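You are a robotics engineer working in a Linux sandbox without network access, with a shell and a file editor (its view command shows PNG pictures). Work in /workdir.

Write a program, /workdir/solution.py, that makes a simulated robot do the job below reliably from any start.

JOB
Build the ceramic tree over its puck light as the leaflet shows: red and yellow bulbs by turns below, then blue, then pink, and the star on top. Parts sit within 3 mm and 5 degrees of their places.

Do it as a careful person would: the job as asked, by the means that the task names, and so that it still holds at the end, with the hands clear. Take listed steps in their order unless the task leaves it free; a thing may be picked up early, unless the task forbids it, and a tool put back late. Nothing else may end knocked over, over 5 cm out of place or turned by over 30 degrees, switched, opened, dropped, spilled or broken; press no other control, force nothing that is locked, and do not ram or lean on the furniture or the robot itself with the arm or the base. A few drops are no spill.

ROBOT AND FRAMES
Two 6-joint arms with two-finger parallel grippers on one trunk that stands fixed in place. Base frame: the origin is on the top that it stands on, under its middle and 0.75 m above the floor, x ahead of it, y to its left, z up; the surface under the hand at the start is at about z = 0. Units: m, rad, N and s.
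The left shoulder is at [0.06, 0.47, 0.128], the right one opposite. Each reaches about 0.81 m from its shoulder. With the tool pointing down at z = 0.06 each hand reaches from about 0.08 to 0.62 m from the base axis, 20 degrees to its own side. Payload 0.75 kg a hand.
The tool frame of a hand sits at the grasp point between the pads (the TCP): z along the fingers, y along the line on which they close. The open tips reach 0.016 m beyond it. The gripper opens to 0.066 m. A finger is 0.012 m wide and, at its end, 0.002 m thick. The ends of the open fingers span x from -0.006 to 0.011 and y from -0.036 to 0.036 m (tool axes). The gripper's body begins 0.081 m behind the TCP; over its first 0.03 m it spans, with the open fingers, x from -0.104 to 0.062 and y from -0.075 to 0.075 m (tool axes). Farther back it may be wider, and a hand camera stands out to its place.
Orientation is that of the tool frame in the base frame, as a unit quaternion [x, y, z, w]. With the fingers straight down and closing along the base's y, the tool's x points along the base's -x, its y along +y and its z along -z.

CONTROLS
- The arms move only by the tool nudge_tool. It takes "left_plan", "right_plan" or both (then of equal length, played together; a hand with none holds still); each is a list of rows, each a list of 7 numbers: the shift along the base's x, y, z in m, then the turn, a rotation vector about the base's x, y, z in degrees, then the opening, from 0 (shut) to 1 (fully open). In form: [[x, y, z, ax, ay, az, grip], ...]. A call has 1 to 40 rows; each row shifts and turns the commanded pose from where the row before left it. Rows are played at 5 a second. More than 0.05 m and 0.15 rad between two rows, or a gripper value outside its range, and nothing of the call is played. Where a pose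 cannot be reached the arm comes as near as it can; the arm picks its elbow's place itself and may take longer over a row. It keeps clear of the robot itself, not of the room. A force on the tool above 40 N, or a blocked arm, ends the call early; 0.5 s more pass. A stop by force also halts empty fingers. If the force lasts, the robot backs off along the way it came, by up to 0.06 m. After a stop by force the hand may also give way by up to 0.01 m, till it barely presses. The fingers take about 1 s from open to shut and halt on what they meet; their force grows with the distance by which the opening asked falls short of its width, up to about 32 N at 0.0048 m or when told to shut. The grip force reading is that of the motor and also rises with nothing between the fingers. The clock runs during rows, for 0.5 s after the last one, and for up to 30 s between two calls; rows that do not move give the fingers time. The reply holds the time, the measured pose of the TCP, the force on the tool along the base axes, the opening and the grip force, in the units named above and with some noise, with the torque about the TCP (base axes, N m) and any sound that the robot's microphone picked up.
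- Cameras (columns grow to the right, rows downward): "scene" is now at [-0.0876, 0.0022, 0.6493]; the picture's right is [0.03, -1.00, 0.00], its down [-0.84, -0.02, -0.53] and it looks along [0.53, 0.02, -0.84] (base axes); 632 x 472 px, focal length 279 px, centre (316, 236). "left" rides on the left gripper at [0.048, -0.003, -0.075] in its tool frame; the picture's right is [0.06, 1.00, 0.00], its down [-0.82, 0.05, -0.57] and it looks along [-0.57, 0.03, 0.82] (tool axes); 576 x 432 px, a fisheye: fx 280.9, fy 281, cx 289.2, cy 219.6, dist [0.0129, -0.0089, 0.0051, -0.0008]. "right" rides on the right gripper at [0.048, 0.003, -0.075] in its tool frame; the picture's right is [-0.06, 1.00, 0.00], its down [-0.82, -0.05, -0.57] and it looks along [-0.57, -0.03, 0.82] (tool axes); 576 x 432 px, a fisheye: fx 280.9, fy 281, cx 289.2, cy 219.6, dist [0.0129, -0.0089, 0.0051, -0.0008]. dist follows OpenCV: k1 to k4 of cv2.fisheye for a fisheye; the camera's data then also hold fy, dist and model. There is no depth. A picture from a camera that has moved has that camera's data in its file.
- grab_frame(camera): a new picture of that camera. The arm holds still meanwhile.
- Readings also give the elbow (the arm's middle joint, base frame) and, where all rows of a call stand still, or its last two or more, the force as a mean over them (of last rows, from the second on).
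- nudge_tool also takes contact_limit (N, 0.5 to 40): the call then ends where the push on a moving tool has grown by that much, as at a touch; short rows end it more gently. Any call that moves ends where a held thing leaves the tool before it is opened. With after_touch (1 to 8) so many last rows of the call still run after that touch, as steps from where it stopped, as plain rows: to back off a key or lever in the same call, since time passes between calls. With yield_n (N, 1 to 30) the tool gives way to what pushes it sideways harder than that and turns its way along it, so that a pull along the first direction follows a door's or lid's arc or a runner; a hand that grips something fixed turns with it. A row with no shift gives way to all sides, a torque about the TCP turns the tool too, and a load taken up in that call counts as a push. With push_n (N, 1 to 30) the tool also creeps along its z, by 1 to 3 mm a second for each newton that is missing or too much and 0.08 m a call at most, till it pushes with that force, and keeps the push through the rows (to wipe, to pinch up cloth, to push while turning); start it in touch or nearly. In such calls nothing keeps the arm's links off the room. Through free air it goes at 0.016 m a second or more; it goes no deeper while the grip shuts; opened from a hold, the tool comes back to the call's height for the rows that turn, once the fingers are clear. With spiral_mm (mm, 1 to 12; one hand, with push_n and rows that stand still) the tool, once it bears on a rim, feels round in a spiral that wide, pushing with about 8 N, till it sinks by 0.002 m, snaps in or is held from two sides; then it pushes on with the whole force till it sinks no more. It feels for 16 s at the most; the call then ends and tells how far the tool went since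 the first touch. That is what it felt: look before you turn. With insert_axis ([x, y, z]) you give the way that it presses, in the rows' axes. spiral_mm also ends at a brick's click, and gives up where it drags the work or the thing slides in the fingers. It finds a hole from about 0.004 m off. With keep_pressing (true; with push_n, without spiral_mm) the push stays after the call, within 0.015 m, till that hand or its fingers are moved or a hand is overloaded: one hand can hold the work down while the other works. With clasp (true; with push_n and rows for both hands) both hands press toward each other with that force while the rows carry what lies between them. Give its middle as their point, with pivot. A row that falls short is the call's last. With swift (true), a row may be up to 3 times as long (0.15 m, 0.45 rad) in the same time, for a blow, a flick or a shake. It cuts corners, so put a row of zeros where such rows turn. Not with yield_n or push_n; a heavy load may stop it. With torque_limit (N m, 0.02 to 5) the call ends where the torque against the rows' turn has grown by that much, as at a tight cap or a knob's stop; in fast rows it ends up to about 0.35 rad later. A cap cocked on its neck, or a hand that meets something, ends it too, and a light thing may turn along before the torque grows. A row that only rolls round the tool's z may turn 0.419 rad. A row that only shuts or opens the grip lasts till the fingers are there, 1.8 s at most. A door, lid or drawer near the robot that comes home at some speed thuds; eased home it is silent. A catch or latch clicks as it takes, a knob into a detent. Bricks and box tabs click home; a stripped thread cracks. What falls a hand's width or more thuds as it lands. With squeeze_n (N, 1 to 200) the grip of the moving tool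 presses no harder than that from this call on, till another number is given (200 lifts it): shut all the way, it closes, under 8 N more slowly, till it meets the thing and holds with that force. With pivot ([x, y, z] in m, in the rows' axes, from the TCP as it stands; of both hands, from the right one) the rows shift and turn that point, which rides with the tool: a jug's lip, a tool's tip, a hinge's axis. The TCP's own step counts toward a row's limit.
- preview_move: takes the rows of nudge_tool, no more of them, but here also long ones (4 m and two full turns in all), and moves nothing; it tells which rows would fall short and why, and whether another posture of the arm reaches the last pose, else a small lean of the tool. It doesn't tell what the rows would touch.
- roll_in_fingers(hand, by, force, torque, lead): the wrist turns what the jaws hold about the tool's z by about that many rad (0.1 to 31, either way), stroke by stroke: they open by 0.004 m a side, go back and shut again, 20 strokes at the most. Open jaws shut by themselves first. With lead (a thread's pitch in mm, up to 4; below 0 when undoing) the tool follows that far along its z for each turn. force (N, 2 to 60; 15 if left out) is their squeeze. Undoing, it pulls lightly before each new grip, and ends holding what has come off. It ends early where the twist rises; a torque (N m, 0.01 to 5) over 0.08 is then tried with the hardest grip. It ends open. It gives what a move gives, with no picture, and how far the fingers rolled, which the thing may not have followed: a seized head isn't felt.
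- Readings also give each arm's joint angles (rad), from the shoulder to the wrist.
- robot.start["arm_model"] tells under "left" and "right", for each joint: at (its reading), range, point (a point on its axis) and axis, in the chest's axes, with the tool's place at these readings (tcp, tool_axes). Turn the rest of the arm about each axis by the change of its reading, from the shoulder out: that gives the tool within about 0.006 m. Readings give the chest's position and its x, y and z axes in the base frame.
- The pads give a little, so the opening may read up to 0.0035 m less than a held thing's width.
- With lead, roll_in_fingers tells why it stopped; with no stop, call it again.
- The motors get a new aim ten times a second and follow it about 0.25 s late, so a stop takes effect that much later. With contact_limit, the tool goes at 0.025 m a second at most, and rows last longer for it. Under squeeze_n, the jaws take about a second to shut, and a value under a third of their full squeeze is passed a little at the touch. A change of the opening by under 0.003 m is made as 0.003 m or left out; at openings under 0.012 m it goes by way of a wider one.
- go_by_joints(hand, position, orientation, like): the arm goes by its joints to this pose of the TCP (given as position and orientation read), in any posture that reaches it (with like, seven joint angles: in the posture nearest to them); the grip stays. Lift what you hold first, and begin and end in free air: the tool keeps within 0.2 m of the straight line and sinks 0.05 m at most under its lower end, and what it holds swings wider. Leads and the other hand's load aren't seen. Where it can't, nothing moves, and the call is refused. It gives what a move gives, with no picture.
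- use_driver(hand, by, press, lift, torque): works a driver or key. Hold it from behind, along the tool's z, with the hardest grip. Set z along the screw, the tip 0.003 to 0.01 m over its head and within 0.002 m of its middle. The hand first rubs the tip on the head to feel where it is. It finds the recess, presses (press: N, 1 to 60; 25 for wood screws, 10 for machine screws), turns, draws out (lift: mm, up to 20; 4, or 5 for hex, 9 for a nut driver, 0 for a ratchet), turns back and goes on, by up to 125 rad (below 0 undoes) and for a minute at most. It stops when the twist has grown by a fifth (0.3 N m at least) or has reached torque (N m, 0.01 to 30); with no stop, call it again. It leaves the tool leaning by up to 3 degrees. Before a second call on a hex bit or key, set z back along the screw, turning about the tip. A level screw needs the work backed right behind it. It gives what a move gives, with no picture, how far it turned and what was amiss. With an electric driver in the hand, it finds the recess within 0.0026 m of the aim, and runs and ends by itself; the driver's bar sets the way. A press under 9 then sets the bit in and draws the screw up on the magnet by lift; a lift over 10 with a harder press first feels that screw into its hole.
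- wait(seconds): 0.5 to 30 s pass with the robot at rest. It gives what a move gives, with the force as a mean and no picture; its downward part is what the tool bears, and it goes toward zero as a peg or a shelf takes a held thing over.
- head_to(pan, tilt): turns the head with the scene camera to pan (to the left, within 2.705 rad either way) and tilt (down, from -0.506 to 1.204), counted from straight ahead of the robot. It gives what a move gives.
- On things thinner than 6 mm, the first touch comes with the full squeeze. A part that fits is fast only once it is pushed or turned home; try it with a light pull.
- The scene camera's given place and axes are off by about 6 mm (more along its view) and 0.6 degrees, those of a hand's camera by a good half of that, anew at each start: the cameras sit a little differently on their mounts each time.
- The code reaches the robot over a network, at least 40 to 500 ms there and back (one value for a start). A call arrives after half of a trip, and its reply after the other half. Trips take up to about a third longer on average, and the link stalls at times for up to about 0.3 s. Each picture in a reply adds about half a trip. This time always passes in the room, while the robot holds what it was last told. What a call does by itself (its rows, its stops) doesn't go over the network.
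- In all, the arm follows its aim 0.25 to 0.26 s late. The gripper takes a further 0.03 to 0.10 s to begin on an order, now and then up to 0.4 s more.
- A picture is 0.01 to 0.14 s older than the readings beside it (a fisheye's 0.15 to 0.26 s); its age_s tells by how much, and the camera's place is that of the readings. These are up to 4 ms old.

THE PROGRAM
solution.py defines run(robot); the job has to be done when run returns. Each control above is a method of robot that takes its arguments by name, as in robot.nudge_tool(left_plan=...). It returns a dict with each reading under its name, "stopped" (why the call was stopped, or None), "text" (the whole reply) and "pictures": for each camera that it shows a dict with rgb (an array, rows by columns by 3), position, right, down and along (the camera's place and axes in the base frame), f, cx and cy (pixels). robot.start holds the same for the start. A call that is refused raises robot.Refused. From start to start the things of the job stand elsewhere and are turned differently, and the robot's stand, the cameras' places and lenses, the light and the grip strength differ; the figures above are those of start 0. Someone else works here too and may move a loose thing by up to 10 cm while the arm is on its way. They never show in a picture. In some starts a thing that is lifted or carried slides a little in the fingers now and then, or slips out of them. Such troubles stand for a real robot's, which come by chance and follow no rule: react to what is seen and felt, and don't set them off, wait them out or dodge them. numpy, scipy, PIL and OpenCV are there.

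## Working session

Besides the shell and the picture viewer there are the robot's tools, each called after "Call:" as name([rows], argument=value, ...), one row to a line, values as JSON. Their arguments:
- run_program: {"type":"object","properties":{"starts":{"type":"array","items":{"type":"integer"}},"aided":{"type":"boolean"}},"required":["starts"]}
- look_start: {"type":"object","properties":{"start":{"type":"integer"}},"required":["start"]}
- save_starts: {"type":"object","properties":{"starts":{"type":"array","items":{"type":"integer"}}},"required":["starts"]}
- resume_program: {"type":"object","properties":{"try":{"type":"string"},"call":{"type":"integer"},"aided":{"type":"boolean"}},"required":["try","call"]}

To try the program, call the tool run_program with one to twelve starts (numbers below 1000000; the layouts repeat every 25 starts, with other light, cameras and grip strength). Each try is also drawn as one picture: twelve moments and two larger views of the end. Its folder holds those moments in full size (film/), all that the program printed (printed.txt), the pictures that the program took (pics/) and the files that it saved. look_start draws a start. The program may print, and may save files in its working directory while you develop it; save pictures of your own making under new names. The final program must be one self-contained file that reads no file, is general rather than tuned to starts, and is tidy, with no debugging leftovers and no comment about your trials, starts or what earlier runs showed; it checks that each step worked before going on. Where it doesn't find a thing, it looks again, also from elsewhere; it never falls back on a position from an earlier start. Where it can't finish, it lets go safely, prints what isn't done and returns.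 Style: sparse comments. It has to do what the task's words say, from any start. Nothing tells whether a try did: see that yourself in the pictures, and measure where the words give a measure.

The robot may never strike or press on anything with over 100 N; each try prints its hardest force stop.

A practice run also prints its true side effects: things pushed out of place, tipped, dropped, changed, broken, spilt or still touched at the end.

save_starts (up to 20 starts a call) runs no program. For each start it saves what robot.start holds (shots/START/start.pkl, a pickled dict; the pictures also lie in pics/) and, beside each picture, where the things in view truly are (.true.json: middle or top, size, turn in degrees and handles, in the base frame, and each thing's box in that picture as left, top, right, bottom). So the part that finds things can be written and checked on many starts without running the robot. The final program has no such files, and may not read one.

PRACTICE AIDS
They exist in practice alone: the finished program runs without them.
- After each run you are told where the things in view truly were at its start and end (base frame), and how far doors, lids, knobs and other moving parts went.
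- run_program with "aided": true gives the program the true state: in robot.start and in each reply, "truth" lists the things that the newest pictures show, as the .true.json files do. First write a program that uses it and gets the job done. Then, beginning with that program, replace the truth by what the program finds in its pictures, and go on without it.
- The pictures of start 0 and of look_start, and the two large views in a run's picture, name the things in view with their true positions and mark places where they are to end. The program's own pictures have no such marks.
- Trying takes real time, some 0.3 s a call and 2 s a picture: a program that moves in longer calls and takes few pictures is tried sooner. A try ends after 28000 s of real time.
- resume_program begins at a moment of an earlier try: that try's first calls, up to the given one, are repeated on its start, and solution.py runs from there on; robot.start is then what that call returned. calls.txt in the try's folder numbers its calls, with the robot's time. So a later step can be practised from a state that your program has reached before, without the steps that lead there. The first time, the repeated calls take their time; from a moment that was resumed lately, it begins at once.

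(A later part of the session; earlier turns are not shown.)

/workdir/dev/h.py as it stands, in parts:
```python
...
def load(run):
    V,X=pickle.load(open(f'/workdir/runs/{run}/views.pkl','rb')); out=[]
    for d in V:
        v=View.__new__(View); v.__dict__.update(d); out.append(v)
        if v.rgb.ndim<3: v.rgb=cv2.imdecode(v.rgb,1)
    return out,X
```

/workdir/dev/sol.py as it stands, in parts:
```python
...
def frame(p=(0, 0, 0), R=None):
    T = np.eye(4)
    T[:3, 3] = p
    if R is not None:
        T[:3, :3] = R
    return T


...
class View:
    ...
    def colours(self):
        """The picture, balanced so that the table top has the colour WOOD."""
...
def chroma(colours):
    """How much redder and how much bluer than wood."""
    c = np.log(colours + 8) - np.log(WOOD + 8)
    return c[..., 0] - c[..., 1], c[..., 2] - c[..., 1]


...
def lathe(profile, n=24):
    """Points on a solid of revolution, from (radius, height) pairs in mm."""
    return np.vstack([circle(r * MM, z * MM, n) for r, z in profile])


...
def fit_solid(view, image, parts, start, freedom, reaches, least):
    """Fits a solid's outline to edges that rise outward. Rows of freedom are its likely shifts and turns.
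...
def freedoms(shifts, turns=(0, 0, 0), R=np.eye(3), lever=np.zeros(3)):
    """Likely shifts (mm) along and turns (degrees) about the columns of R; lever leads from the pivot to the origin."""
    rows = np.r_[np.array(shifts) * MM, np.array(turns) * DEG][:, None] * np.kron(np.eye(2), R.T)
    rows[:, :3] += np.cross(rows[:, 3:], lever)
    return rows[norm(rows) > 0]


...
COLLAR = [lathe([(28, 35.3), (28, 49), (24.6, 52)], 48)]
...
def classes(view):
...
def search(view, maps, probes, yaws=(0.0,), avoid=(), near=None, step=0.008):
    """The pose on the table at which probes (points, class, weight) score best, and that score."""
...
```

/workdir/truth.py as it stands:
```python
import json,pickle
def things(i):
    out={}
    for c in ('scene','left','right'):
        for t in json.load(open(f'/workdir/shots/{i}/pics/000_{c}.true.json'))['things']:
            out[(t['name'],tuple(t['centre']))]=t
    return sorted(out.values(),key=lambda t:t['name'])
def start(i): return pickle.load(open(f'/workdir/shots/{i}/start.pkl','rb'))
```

View /workdir/runs/036_start124/film.png

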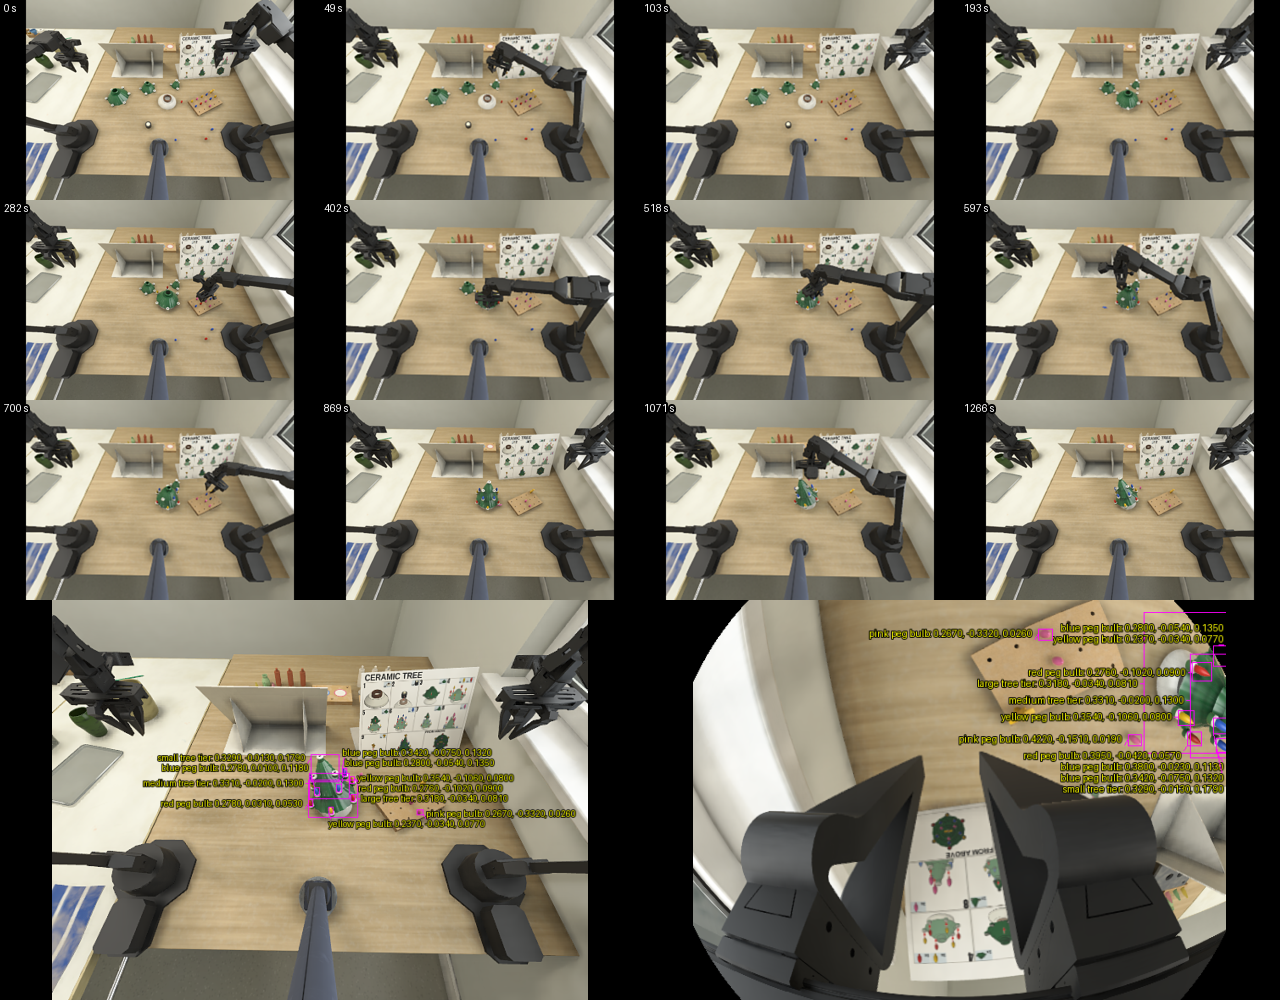

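```bash
cd /workdir; grep -n "note_base\|note_holes\|sight ('puck\|SINK puck\|STEP" runs/036_start105/log.txt | head -75 | cut -c1-210; grep -n "note_base" runs/036_start105/log.txt | tail -4
```

```text
3:STEP calibrate_cameras [] 8.6
4:STEP calibrate ['left'] 8.6
7:  note_holes ('large tier', True, array([219.3, 193.6,  -0. ,  -0. ,   0. ,   6.2]), array([ 0. , -0.1, -0.2, -2.7,  0.4,  0. ]))
11:  note_holes ('large tier', True, array([218.8, 193.4,  -0. ,  -0. ,  -0. ,   6.2]), array([ 0. , -0.1, -0.3, -2.6,  0.5, -0.1]))
15:  note_holes ('large tier', True, array([219.1, 197.1,  -0.1,  -0. ,  -0.1,   7. ]), array([ 0.1, -0.4,  0. , -2.8,  0.7,  0.9]))
19:  note_holes ('large tier', True, array([219.4, 197.4,  -0.1,  -0. ,  -0.1,   7.3]), array([ 0.1, -0.4,  0.1, -2.9,  0.7,  1.2]))
21:STEP measure_base ['left'] 8.6
24:  note_base (True, array([366.9, -43.8,   0. ,   0. ,   0. ,   0. ]))
28:  note_base (True, array([366.4, -42.8,   0.1,  -0. ,  -0. ,   0. ]))
30:STEP calibrate ['right'] 8.6
34:  note_holes ('small tier', True, array([ 495.8, -368.8,    0. ,   -0. ,    0. ,  -40.8]), array([ 0. , -0. , -0.1, -0.9, -2.2,  0. ]))
38:  note_holes ('small tier', True, array([ 494.4, -369.1,    0. ,   -0. ,    0. ,  -40.5]), array([ 0. , -0.2,  0.2, -0.8, -2.1, -0.3]))
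42:  note_holes ('small tier', True, array([ 493.2, -369.2,    0. ,   -0. ,    0. ,  -40.3]), array([ 0. , -0.2,  0.3, -0.7, -2. , -0.6]))
46:  note_holes ('small tier', True, array([ 493.6, -369.7,   -0. ,   -0. ,   -0. ,  -39.5]), array([ 0. , -0.3,  0.4, -0.8, -2.1, -1.3]))
48:STEP measure_base ['right'] 52.1
51:  note_base (False, array([366.4, -42.8,   0.1,  -0. ,  -0. ,   0. ]))
52:  note_base (False, array([366.4, -42.8,   0.1,  -0. ,  -0. ,   0. ]))
56:  note_base (True, array([368.3, -52.2,   0.1,   0. ,   0. ,   0. ]))
60:  note_base (True, array([368.2, -52.1,   0.2,  -0. ,  -0. ,   0. ]))
64:  note_base (True, array([368.2, -52.2,   0.2,  -0. ,  -0. ,   0. ]))
66:STEP survey_rack [] 64.7
73:  note_holes ('rack', True, array([ 321.2, -287.9,    0.2,    0. ,    0. ,   -0.3]), array([ 0. , -0.2,  0.3, -0.8, -2.1, -1.2]))
74:  note_holes ('rack', True, array([ 321.6, -287.4,    0.1,   -0. ,   -0. ,   -0. ]), array([ 0. , -0.2,  0.3, -0.8, -2.1, -1.5]))
75:  note_holes ('rack', True, array([ 321.6, -287.2,   -0.1,   -0. ,   -0. ,   -0.1]), array([ 0. , -0.2,  0.3, -0.8, -2.1, -1.4]))
76:STEP survey_bulbs [] 76.0
86:STEP clear_site [] 85.6
87:STEP fit_puck [] 85.6
90:  sight ('puck light', True, array([212.2, -34.8,   0. ,   0. ,   0. ,   0. ]), 'moved', array([-2.7, -2.4,  0. ,  0. ,  0. ,  0. ]))
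94:  sight ('puck light', True, array([212.4, -34.9,   0. ,   0. ,   0. ,   0. ]), 'moved', array([ 0.2, -0.1,  0. ,  0. ,  0. ,  0. ]))
109:  SINK puck light True [-0.3  0.1  1.   0.1  0.1 -0. ]
114:  sight ('puck light', True, array([368.7, -51.4,  35.2,   0. ,   0. ,   0. ]), 'moved', array([0.5, 0.7, 0. , 0. , 0. , 0. ]))
115:STEP fit_tier ['large tier'] 113.7
119:  note_holes ('large tier', True, array([219.5, 197.5,  -0.3,   0. ,  -0.1,   7.3]), array([ 0.1, -0.3,  0. , -2.9,  0.7,  1.2]))
124:  note_holes ('large tier', True, array([219.9, 197.7,  -0.3,   0.1,  -0.1,   7.6]), array([ 0.1, -0.2, -0. , -3. ,  0.7,  1.4]))
248:STEP fit_tier ['large tier'] 117.9
251:  note_holes ('large tier', True, array([223.6,  94.9,  -0.2,   0. ,  -0. ,  -3.9]), array([ 0.1, -0.3,  0.1, -2.9,  0.7,  1.4]))
256:  note_base (True, array([368.4, -51.9,   0.2,  -0. ,   0. ,  -0. ]))
261:  note_holes ('large tier', True, array([215.3,  90.4,  -0.2,   0. ,  -0. ,  -4.5]), array([ 1.3, -0.1,  0.1, -0.8, -2.1, -1.2]))
266:  note_holes ('large tier', True, array([215.4,  90.4,  -0.2,   0. ,  -0. ,  -4.5]), array([ 1.3, -0.1,  0.1, -0.8, -2.1, -1.2]))
364:STEP fit_tier ['large tier'] 394.8
367:  note_holes ('large tier', True, array([ 147.9, -125. ,    6.5,   -2.4,    4.5,   -3. ]), array([ 1.3, -0.1,  0.1, -0.8, -2.1, -1.2]))
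371:  note_base (True, array([359.2, -44.4,   0.1,  -0. ,  -0. ,   0. ]))
376:  note_holes ('large tier', True, array([ 147.4, -124.9,    6.7,   -2.5,    4.7,   -3. ]), array([ 1.3, -0. ,  0. , -0.8, -2. , -1.2]))
399:  note_holes ('large tier', True, array([358.3, -44.9,  36. ,   0.4,   1.1,   0.1]), array([ 1.3, -0. ,  0. , -0.8, -2. , -1.2]))
403:  note_holes ('large tier', True, array([358.2, -45. ,  36. ,  -0.1,   0.3,  -0.1]), array([ 1.3, -0. ,  0. , -0.8, -2. , -1.2]))
407:  note_holes ('large tier', True, array([358.4, -44.9,  35.9,  -0.2,  -0. ,  -0.1]), array([ 1.3, -0. ,  0. , -0.8, -2. , -1.1]))
411:  note_holes ('large tier', True, array([358.4, -44.9,  35.9,  -0.1,   0.1,  -0.1]), array([ 1.3, -0. ,  0. , -0.8, -2. , -1.1]))
413:STEP fit_bulbs [] 440.7
414:STEP fit_bulb ['large tier'] 440.7
445:STEP fit_bulb ['large tier'] 464.8
551:STEP fit_bulb ['large tier'] 504.4
625:STEP fit_bulb ['large tier'] 504.4
699:STEP fit_bulb ['large tier'] 504.4
773:STEP fit_bulb ['large tier'] 504.4
847:STEP fit_bulb ['large tier'] 504.4
921:STEP fit_bulb ['large tier'] 504.4
60:  note_base (True, array([368.2, -52.1,   0.2,  -0. ,  -0. ,   0. ]))
64:  note_base (True, array([368.2, -52.2,   0.2,  -0. ,  -0. ,   0. ]))
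256:  note_base (True, array([368.4, -51.9,   0.2,  -0. ,   0. ,  -0. ]))
371:  note_base (True, array([359.2, -44.4,   0.1,  -0. ,  -0. ,   0. ]))
```

```bash
cd /workdir; awk '/DROP pink/{f=1} f' runs/036_start124/log.txt | head -90 | cut -c1-190
```

```text
DROP pink bulb
   move slip r [ 326.9 -255.8  205.9] err [0. 0. 0. 0. 0. 0.] w 19.8 F [-0.3 -0.5 -0.9] 846.1  
   move slip r [ 326.8 -255.8  206.4] err [0. 0. 0. 0. 0. 0.] w 0.0 F [-1.3 -1.6 -1.5] 847.8  
TROUBLE injected slip
   move recover r [ 326.9 -255.8  206.6] err [0. 0. 0. 0. 0. 0.] w 0.0 F [-1.7 -1.  -2.4] 848.7  
   move recover r [ 326.8 -255.5  206.8] err [0. 0. 0. 0. 0. 0.] w 15.9 F [0.3 0.2 0.4] 849.9  
STEP fit_bulb ['small tier'] 849.9
   move travel r [ 336.2 -250.7  107. ] err [ 1.8 -1.   1.  -0.1  0.   0.1] w 65.4 F [1.1 0.8 0.7] 851.9  
 view 100 look_at/inspect right 851.9 dt 0.0 crept [0. 0. 0.]
  sight ('pink bulb', False, array([ 325.1, -257.2,    0. ,    0. ,    0. ,   -0. ]), 'moved', array([0., 0., 0., 0., 0., 0.]))
   move travel r [350.2 -48.3 234.6] err [-1.7  1.2 -2.7 -0.2  0.1 -0. ] w 65.4 F [2.2 4.4 2.7] 857.5  
 view 101 look_at/<genexpr> right 857.5 dt 0.0 crept [0. 0. 0.]
  seated ('pink bulb', 0, False)
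   move travel r [293.5 -26.8 277.6] err [ 0.4 -1.8  0.9  0.1 -0.1 -0.2] w 65.4 F [1.7 3.1 1.4] 860.4  
 view 102 look_at/<genexpr> right 861.6 dt 1.2 crept [0.1 0.1 0.1]
  seated ('pink bulb', 1, False)
   move travel r [296.9 -81.  237.7] err [-0.4  1.5  0.8  0.1  0.1  0. ] w 65.4 F [ 0.7  0.8 -1.7] 864.7  
 view 103 look_at/<genexpr> right 864.7 dt 0.0 crept [0. 0. 0.]
  seated ('pink bulb', 2, False)
   move travel r [ 341.3 -450.8  298.5] err [ 1.2  0.3 -1.5  0.1 -0.  -0. ] w 65.4 F [-0.2 -0.2 -1.2] 868.6  
   move travel r [ 388.8 -173.3  192.8] err [-0.1 -1.3  2.8  0.2 -0.1 -0.4] w 65.4 F [-3.2 -2.3 -1.6] 872.2  
 view 104 look_at/wide_views right 872.2 dt 0.0 crept [0. 0. 0.]
   move travel r [ 283.8 -147.6  147.6] err [-0.3  0.5  1.4 -0.   0.   0.1] w 65.4 F [2.4 2.1 0.7] 874.7  
 view 105 look_at/inspect right 874.7 dt 0.0 crept [0. 0. 0.]
  sight ('pink bulb', True, array([ 280.3, -119.4,    6.1,   57.9,   75.8,  -57.9]), 'moved', array([ -9.4,  20.6,   6.1,  57.9,  75.8, -57.9]))
  plan ('pink bulb', np.float64(6.4), 'right', 42)
  plan ('pink bulb', np.float64(4.55), 'right', 42)
  plan ('pink bulb', np.float64(3.52), 'right', 42)
  plan ('pink bulb', np.float64(3.52), 'right', 42)
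  plan ('pink bulb', np.float64(3.52), 'right', 42)
   move travel r [ 288.3 -145.2   52.7] err [ 0.9 -0.4 -0.3 -0.1  0.1 -0.1] w 27.9 F [ 1.1  0.  -0.5] 879.0  
 view 106 approach/pick right 879.0 dt 0.0 crept [0. 0. 0.]
   fit pink bulb 0.84 [-2.5 -0.2 -0.8 -0.   0.   0.7]
  sight ('pink bulb', np.True_, array([ 280.3, -119.4,    6.1,   57.9,   75.8,  -57.9]), 'moved', array([0., 0., 0., 0., 0., 0.]))
   move settle r [ 287.5 -145.1   45.5] err [ 0.2 -0.2  1.5  0.2 -0.  -0. ] w 27.9 F [1.  0.6 0.5] 880.9  
   move close_on r [ 285.6 -146.    20.4] err [-1.6 -1.1 -1.6 -0.1  0.2  0.1] w 27.9 F [-1.  -0.3  0.1] 882.6  
   move settle r [ 287.8 -144.5   17.8] err [ 0.5  0.3 -0.2  0.  -0.3  0.1] w 27.9 F [0.1 0.2 0. ] 884.1  
   move close_on r [ 287.9 -144.3   18.1] err [0. 0. 0. 0. 0. 0.] w 11.7 F [-1.   0.  -0.5] 886.2  
   move pick r [ 287.8 -145.4   29.5] err [ 0.4 -0.5 -0.5 -0.2  0.1 -0.1] w 11.7 F [ 0.1  1.8 -1.2] 887.7  
   move pick r [ 286.4 -145.9   51. ] err [-1.  -0.9 -2.1 -0.5  0.2 -0.1] w 11.7 F [-0.1  0.4 -3. ] 889.4  
   move travel r [ 272.  -115.9  201.5] err [-1.5  0.7  2.6  0.1  0.2 -0.1] w 11.7 F [ 0.2  0.8 -0.4] 899.4  
 view 107 aim/lower right 899.4 dt 0.0 crept [0. 0. 0.]
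  measure_held (True, 'grip point', array([ 5.1,  0. , 12.3]), 'change', array([ 0.3,  0. , -0.1, -0. ,  0.3, -0. ]))
  find_seat False
   move travel r [ 286.1 -124.3  197. ] err [ 0.8 -1.8 -1.6 -0.4  0.4 -0.2] w 11.7 F [ 0.5 -0.3 -0.8] 911.7  
 view 108 aim/lower right 911.7 dt 0.0 crept [0. 0. 0.]
  measure_held (True, 'grip point', array([ 5.2,  0. , 12.1]), 'change', array([ 0.2,  0. , -0.1,  0. ,  0.2, -0. ]))
  find_seat False
   move travel r [ 284.5 -125.3  202.3] err [ 0.2 -0.2  3.8  0.5 -0.7 -0.2] w 11.7 F [1.4 1.  0. ] 913.5  
 view 109 aim/lower right 913.5 dt 0.0 crept [0. 0. 0.]
  measure_held (True, 'grip point', array([ 5.3,  0. , 12. ]), 'change', array([ 0.1, -0. , -0.1, -0. ,  0.3,  0. ]))
  find_seat False
   move travel r [ 283.9 -129.5  197.9] err [ 0.3 -1.5 -0.4 -0.1  0.2 -0.2] w 11.7 F [-1.3  0.  -1.6] 915.4  
 view 110 aim/lower right 915.4 dt 0.0 crept [0. 0. 0.]
  measure_held (True, 'grip point', array([ 5.3,  0. , 11.9]), 'change', array([ 0.1,  0. , -0. , -0. ,  0.2,  0. ]))
  find_seat False
   move travel r [ 283.6 -127.9  197.8] err [ 0.1  0.1 -0.4 -0.1  0.1  0.2] w 11.7 F [-0.2 -0.9 -1.1] 917.3  
 view 111 aim/lower right 917.3 dt 0.0 crept [0. 0. 0.]
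  measure_held (True, 'grip point', array([ 5.4, -0. , 11.8]), 'change', array([ 0.1, -0. , -0.1, -0. ,  0.2,  0. ]))
  find_seat False
TROUBLE the place of the pink bulb is not seen
   move recover r [ 283.6 -127.7  198.1] err [0. 0. 0. 0. 0. 0.] w 11.7 F [ 0.   1.  -0.7] 918.7  
   move travel r [ 215.  -167.3   65.9] err [-0.5  0.8  2.5  0.   0.1  0.2] w 11.7 F [0.5 1.6 1.3] 930.4  
   move set_down r [ 215.2 -170.2   27.4] err [-0.3 -2.2  2.   0.1 -0.1  0.3] w 11.7 F [-0.7 -1.2  5. ] 933.5  
   move let_go r [ 215.  -169.3   26.7] err [0. 0. 0. 0. 0. 0.] w 23.7 F [ 0.5 -0.5  0.2] 934.9  
   move let_go r [ 215.1 -170.7   59.9] err [ 0.1 -1.4 -1.8  0.  -0.   0.1] w 23.7 F [ 0.2  0.4 -0.7] 937.3  
STEP fit_bulb ['small tier'] 937.3
   move travel r [ 224.1 -177.7  110.5] err [ 0.5 -0.1  3.7  0.4 -0.1 -0. ] w 66.0 F [0.4 2.  0.4] 941.3  
 view 112 look_at/inspect right 941.3 dt 0.0 crept [0. 0. 0.]
  sight ('pink bulb', np.True_, array([ 226.5, -178.2,   -0. ,    0. ,    0. ,    0. ]), 'moved', array([ 1.5, -3.2, -0. ,  0. ,  0. ,  0. ]))
  plan ('pink bulb', np.float64(0.61), 'right', 0)
  plan ('pink bulb', np.float64(0.57), 'right', 0)
  plan ('pink bulb', np.float64(0.56), 'right', 0)
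  plan ('pink bulb', np.float64(0.61), 'right', 0)
  plan ('pink bulb', np.float64(0.61), 'right', 0)
   move travel r [ 227.5 -176.8   64.4] err [ 1.  -0.6 -1.1 -0.2 -0.   0. ] w 31.5 F [ 0.4  0.2 -0.7] 944.9  
 view 113 approach/pick right 944.9 dt 0.0 crept [0. 0. 0.]
   fit pink bulb 0.77 [-0.2  0.3 -0.3  0.   0.   0. ]
   fit pink bulb 0.77 [-0.2  0.2  0.   0.   0.   0. ]
  sight ('pink bulb', np.True_, array([ 226.3, -178. ,   -0. ,    0. ,    0. ,    0. ]), 'moved', array([-0.2,  0.2,  0. ,  0. ,  0. ,  0. ]))
   move settle r [ 225.5 -177.3   56.2] err [-0.9 -1.2 -0.3 -0.2  0.2  0.1] w 28.5 F [-0.5 -1.2  0.4] 946.7  
   move close_on r [ 226.  -176.6   34.6] err [-0.4 -0.5  0.1 -0.1  0.2 -0.1] w 28.5 F [-0.9 -0.5  0.3] 948.4  
   move settle r [ 226.3 -176.9   30.2] err [ 0.  -0.9 -0.3  0.1 -0.2 -0.1] w 28.5 F [-0.4 -1.2 -0.1] 949.7  
   move close_on r [ 226.3 -176.7   30.3] err [0. 0. 0. 0. 0. 0.] w 11.7 F [-0.5  1.1  0.2] 951.8  
   move pick r [ 227.  -175.2   41.9] err [ 0.8  0.8 -0.6  0.1 -0.1 -0.2] w 11.7 F [ 0.6  0.6 -0.8] 953.3  
   move pick r [ 226.1 -175.1   67.5] err [-0.2  0.8  2.   0.2 -0.2 -0. ] w 11.7 F [-0.3 -0.7 -1.7] 954.8  
   move travel r [347.1 -52.4 207.1] err [-0.9 -2.7  3.6  0.3  0.  -0. ] w 11.7 F [-4.5 -4.4 -2.6] 963.0  
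 view 114 aim/lower right 964.2 dt 1.2 crept [ 0.5 -0.2  0.1]
  measure_held (True, 'grip point', array([1.4, 0. , 9.9]), 'change', array([ 0.1,  0. , -0.4, -0. , -0.2, -0. ]))
  find_seat False
```

```bash
cd /workdir; sed -n 48,64p runs/036_start105/log.txt | cut -c1-170; cat dev/vv.py dev/h.py; cd dev; python3 vv.py 036_start105 10 11 12
```

```text
STEP measure_base ['right'] 52.1
   move travel r [366.5 -45.  122.7] err [ 0.3 -2.  -0.5 -0.2  0.  -0.2] w 65.9 F [-1.3 -2.3 -0.8] 55.5  
 view 10 look_at/study right 55.5 dt 0.0 crept [0. 0. 0.]
  note_base (False, array([366.4, -42.8,   0.1,  -0. ,  -0. ,   0. ]))
  note_base (False, array([366.4, -42.8,   0.1,  -0. ,  -0. ,   0. ]))
  sight ('base', False, array([366.4, -42.8,   0.1,  -0. ,  -0. ,   0. ]), 'moved', array([0., 0., 0., 0., 0., 0.]))
   move travel r [372.8 -32.9 114.2] err [-0.6  0.1  3.1  0.1 -0.1  0. ] w 65.9 F [-1.8 -2.7 -1.2] 57.0  
 view 11 look_at/inspect right 57.0 dt 0.0 crept [0. 0. 0.]
  note_base (True, array([368.3, -52.2,   0.1,   0. ,   0. ,   0. ]))
  sight ('base', True, array([368.3, -52.2,   0.1,   0. ,   0. ,   0. ]), 'moved', array([ 1.9, -9.5, -0. ,  0. ,  0. , -0. ]))
   move travel r [373.8 -64.  118.5] err [ 0.5 -0.1 -3.4 -0.2  0.1  0.1] w 65.9 F [2.8 2.8 1.3] 60.0  
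 view 12 look_at/study right 60.0 dt 0.0 crept [0. 0. 0.]
  note_base (True, array([368.2, -52.1,   0.2,  -0. ,  -0. ,   0. ]))
  sight ('base', True, array([368.2, -52.1,   0.2,  -0. ,  -0. ,   0. ]), 'moved', array([-0.1,  0.1,  0. , -0. , -0. ,  0. ]))
   move travel r [356.6 -50.7 120.5] err [ 0.9 -0.  -1.5 -0.2  0.  -0.4] w 65.9 F [ 1.1  2.7 -0.1] 64.7  
 view 13 look_at/study right 64.7 dt 0.0 crept [0. 0. 0.]
  note_base (True, array([368.2, -52.2,   0.2,  -0. ,  -0. ,   0. ]))
import sys
from h import *
V,X=load(sys.argv[1]); ims=[]
for a in sys.argv[2:]:
    v=V[int(a)]; im=bgr(v); cv2.putText(im,a,(5,25),0,0.8,(0,0,255),2); ims.append(im)
grid(ims,min(3,len(ims)) if len(ims)!=4 else 2)
import sys,pickle,time; sys.path[:0]=['/workdir','/workdir/dev']
from sol import *
import sol
from truth import *
np.set_printoptions(precision=3,suppress=True,linewidth=170)
class Fake:
    def __init__(s,start): s.start=start
def mkview(arm,e):
    arm.read(e['r']); v=View(e['pic'],arm.T@arm.mount); v.q,v.arm,v.tool,v.width=arm.q,arm,arm.T,arm.width; return v
def repose(v):
    a=v.arm; v.tool=a.chain.pose(v.q+a.offsets); v.T=v.tool@a.mount; return v
def bgr(v): return np.ascontiguousarray(np.clip(v.colours,0,255).astype('u1')[...,::-1])
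def grid(ims,cols,out='/workdir/v/a.png'):
    ims=list(ims)
    while len(ims)%cols: ims.append(ims[0]*0)
    cv2.imwrite(out,np.vstack([np.hstack(ims[i:i+cols]) for i in range(0,len(ims),cols)]))
def crop(v,c,h,size,*sets):
    s=size/(2*h); M=np.array([[s,0,-(c[0]-h)*s],[0,s,-(c[1]-h)*s]]); im=cv2.warpAffine(bgr(v),M,(size,size),flags=cv2.INTER_CUBIC)
    for uv,col in zip(sets,[(0,255,0),(255,255,0),(0,0,255)]):
        for p in np.reshape(uv,(-1,2)): cv2.circle(im,tuple(np.round((M@[p[0],p[1],1])*16).astype(int).tolist()),16,col,-1,cv2.LINE_AA,4)
    return im
def load(run):
    V,X=pickle.load(open(f'/workdir/runs/{run}/views.pkl','rb')); out=[]
    for d in V:
        v=View.__new__(View); v.__dict__.update(d); out.append(v)
        if v.rgb.ndim<3: v.rgb=cv2.imdecode(v.rgb,1)
    return out,X
```

View /workdir/v/a.png

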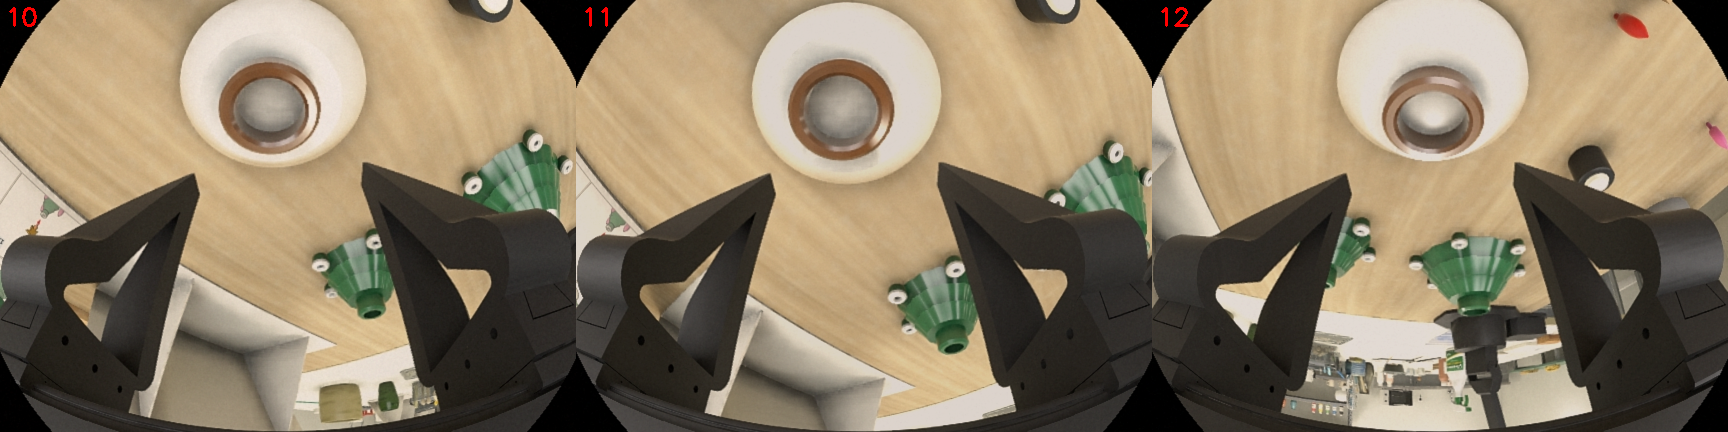

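```bash
cd /workdir/dev; cat > t70.py <<'EOF'
from h import *
import glob,os
def mc(view,T):
    a, b = chroma(cv2.GaussianBlur(view.colours, (0, 0), 1.0))
    ring = cv2.morphologyEx(((a > 0.1) & (view.colours[..., 1] < 150)).astype(np.uint8), cv2.MORPH_OPEN, np.ones((3, 3)))
    T, score = search(view, {'brown': ring, 'white': classes(view)['white']},
                      [(lathe([(24, 51), (26, 49)], 18), 'brown', 1), (lathe([(40, 35), (50, 30)], 18), 'white', 0.6)],
                      near=T[:3, 3], step=0.003)
    T2, share = fit_solid(view, view.colours[..., 1:].sum(2), COLLAR, T, freedoms((4, 4, 0)), (7, 4, 3), 20)
    return score,share,T[:3,3],T2[:3,3]
V,X=load('036_start105')
for n in (10,11,12,13): print(n,mc(V[n],frame([.3664,-.0428,0])))
EOF
python3 t70.py; cd ..; grep -c "note_base (False" runs/03[56]*/log.txt runs/02[056]*/log.txt | grep -v ":0"
```

```text
10 (np.float64(1.1555555555555554), np.float64(0.5555555555555556), array([ 0.368, -0.053,  0.   ]), array([ 0.369, -0.052,  0.   ]))
11 (np.float64(1.472222222222222), np.float64(0.9222222222222223), array([ 0.368, -0.053,  0.   ]), array([ 0.368, -0.052,  0.   ]))
12 (np.float64(0.8722222222222222), np.float64(0.7777777777777778), array([ 0.369, -0.057,  0.   ]), array([ 0.368, -0.052,  0.   ]))
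13 (np.float64(1.4388888888888889), np.float64(0.8777777777777778), array([ 0.369, -0.052,  0.   ]), array([ 0.368, -0.052,  0.   ]))
runs/036_start105/log.txt:2
runs/036_start116/log.txt:2
runs/020_start5/log.txt:3
runs/025_start22/log.txt:1
runs/026_start23/log.txt:1
```

```bash
cd /workdir; awk '/DROP star/{f=1} f' runs/036_start115/log.txt | grep -v "  plan ('star', inf" | head -50 | cut -c1-190
```

```text
DROP star
   move slip r [307.8 -51.8 309.5] err [0. 0. 0. 0. 0. 0.] w 15.8 F [-2.3 -5.  -3.3] 990.3  
   move slip r [308.8 -50.2 309.4] err [0. 0. 0. 0. 0. 0.] w 0.0 F [0.5 0.9 0.3] 991.7  
TROUBLE injected slip
   move recover r [308.8 -50.2 309.4] err [0. 0. 0. 0. 0. 0.] w 0.0 F [-0.3  0.2  0.4] 992.5  
   move recover r [308.8 -50.2 309.3] err [0. 0. 0. 0. 0. 0.] w 16.0 F [0.8 0.6 0.8] 993.5  
STEP fit_star [] 993.5
   move travel r [308.3 -49.  305.3] err [ 1.   2.7 -3.2 -0.2  0.   0.2] w 65.9 F [2.  3.8 3.2] 995.5  
 view 119 look_at/inspect right 996.8 dt 1.3 crept [ 0.  0. -0.]
  sight ('star', False, array([308.9, -49.1, 191.8,   0. ,   0. ,  -0.4]), 'moved', array([0., 0., 0., 0., 0., 0.]))
   move travel r [315.  -66.3 306.6] err [ 0.2 -0.4 -0.2  0.   0.1 -0.1] w 65.9 F [1.5 1.5 2. ] 999.6  
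 view 120 look_at/inspect right 999.6 dt 0.0 crept [0. 0. 0.]
  sight ('star', False, array([308.9, -49.1, 191.8,   0. ,   0. ,  -0.4]), 'moved', array([0., 0., 0., 0., 0., 0.]))
   move travel r [277.4 -43.2 302.5] err [ 0.   0.   0.1 -0.   0.1  0.1] w 65.9 F [1.7 4.5 3. ] 1004.5  
 view 121 look_at/inspect right 1005.5 dt 1.0 crept [-0.  -0.1  0.1]
  sight ('star', False, array([308.9, -49.1, 191.8,   0. ,   0. ,  -0.4]), 'moved', array([0., 0., 0., 0., 0., 0.]))
   move travel r [ 339.6 -450.7  299.7] err [-0.4  0.7 -0.3  0.  -0.1 -0.1] w 65.9 F [-1.2  0.  -2.6] 1010.0  
   move travel r [ 207.  -122.7  116.4] err [-0.3 -2.1  1.4 -0.   0.2 -0.3] w 65.9 F [-1.2 -2.3 -0.8] 1013.9  
 view 122 look_at/inspect right 1013.9 dt 0.0 crept [0. 0. 0.]
  sight ('star', False, array([ 214. , -104.2,    0. ,    0. ,    0. ,    0. ]), 'moved', array([0., 0., 0., 0., 0., 0.]))
   move travel r [ 187.6 -103.5  111.9] err [ 0.1 -0.6 -0.7 -0.  -0.   0.1] w 65.9 F [-1.1 -2.2 -1. ] 1019.4  
 view 123 look_at/inspect right 1019.4 dt 0.0 crept [0. 0. 0.]
  sight ('star', True, array([228.2, -75. ,   3.6,  84.6,  57.9, -84.6]), 'moved', array([ 14.2,  29.2,   3.6,  84.6,  57.9, -84.6]))
  plan ('star', np.float64(3.88), 'right', 71)
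  plan ('star', np.float64(3.88), 'right', 71)
   move travel r [ 210.3 -115.    54.1] err [-0.2  1.7  2.4  0.4  0.1 -0. ] w 54.1 F [ 0.2  2.7 -0.5] 1022.9  
 view 124 approach/pick right 1022.9 dt 0.0 crept [0. 0. 0.]
   fit star 0.86 [-0.9 -0.1  0.1  0.   0.  -0.1]
   fit star 0.85 [-1.  -0.1  0.  -0.   0.  -0.1]
  sight ('star', np.True_, array([227.3, -75.1,   3.6,  84.7,  57.9, -84.7]), 'moved', array([-1. , -0.1,  0. , -0. ,  0. , -0.1]))
   move settle r [ 209.4 -117.6   41.1] err [-0.1 -0.9 -1.6 -0.5  0.1 -0. ] w 54.1 F [ 0.1 -0.2 -0.1] 1024.5  
   move close_on r [ 209.7 -117.    20.3] err [ 0.2 -0.3 -0.4  0.1  0.1 -0.2] w 54.1 F [0.4 2.1 1. ] 1026.1  
   move settle r [ 208.7 -117.9   17.6] err [-0.8 -1.1  0.9  0.  -0.1 -0. ] w 53.6 F [ 0.7 -2.3  7.1] 1027.4  
   move settle r [ 209.7 -117.1   17.8] err [ 0.2 -0.4  1.1  0.2 -0.  -0.1] w 54.1 F [-0.4  0.2  0.3] 1028.7  
   move close_on r [ 209.3 -116.9   17.7] err [0. 0. 0. 0. 0. 0.] w 23.0 F [-0.4 -0.4  0.3] 1031.1  
   move let_go r [ 209.9 -116.7   17.7] err [0. 0. 0. 0. 0. 0.] w 35.0 F [-0.1  0.1  0.5] 1032.3  
   move let_go r [ 210.2 -115.7   52.4] err [ 0.3  1.1 -0.3 -0.1  0.1  0.1] w 35.0 F [ 0.3 -0.3 -1. ] 1034.6  
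TROUBLE the star was not caught
   move recover r [ 210.3 -116.7   87.2] err [ 0.  -1.  -0.3  0.   0.  -0.1] w 35.0 F [ 0.6  0.6 -1.9] 1036.5  
STEP fit_star [] 1036.5
   move travel r [ 211.2 -113.9  129.2] err [-1.  -0.9  0.3  0.1 -0.2 -0.2] w 65.9 F [-0.2 -1.7 -1.7] 1044.0  
 view 125 look_at/inspect right 1044.0 dt 0.0 crept [0. 0. 0.]
  sight ('star', False, array([227.3, -75.1,   3.6,  84.7,  57.9, -84.7]), 'moved', array([0., 0., 0., 0., 0., 0.]))
   move travel r [192.7 -80.5 124.4] err [ 1.2  0.6 -0.3  0.   0.2 -0.1] w 65.9 F [-0.4 -1.1  0.3] 1048.3  
 view 126 look_at/inspect right 1048.3 dt 0.0 crept [0. 0. 0.]
  sight ('star', True, array([218.9, -69.5,   3.6,  69.3,  69.3, -69.3]), 'moved', array([-8.4,  5.6,  0. ,  0. ,  0. , 21.3]))
TROUBLE the star cannot be taken where it lies
STEP fit_star [] 1048.3
TROUBLE the star cannot be taken where it lies
STEP fit_star [] 1048.3
```

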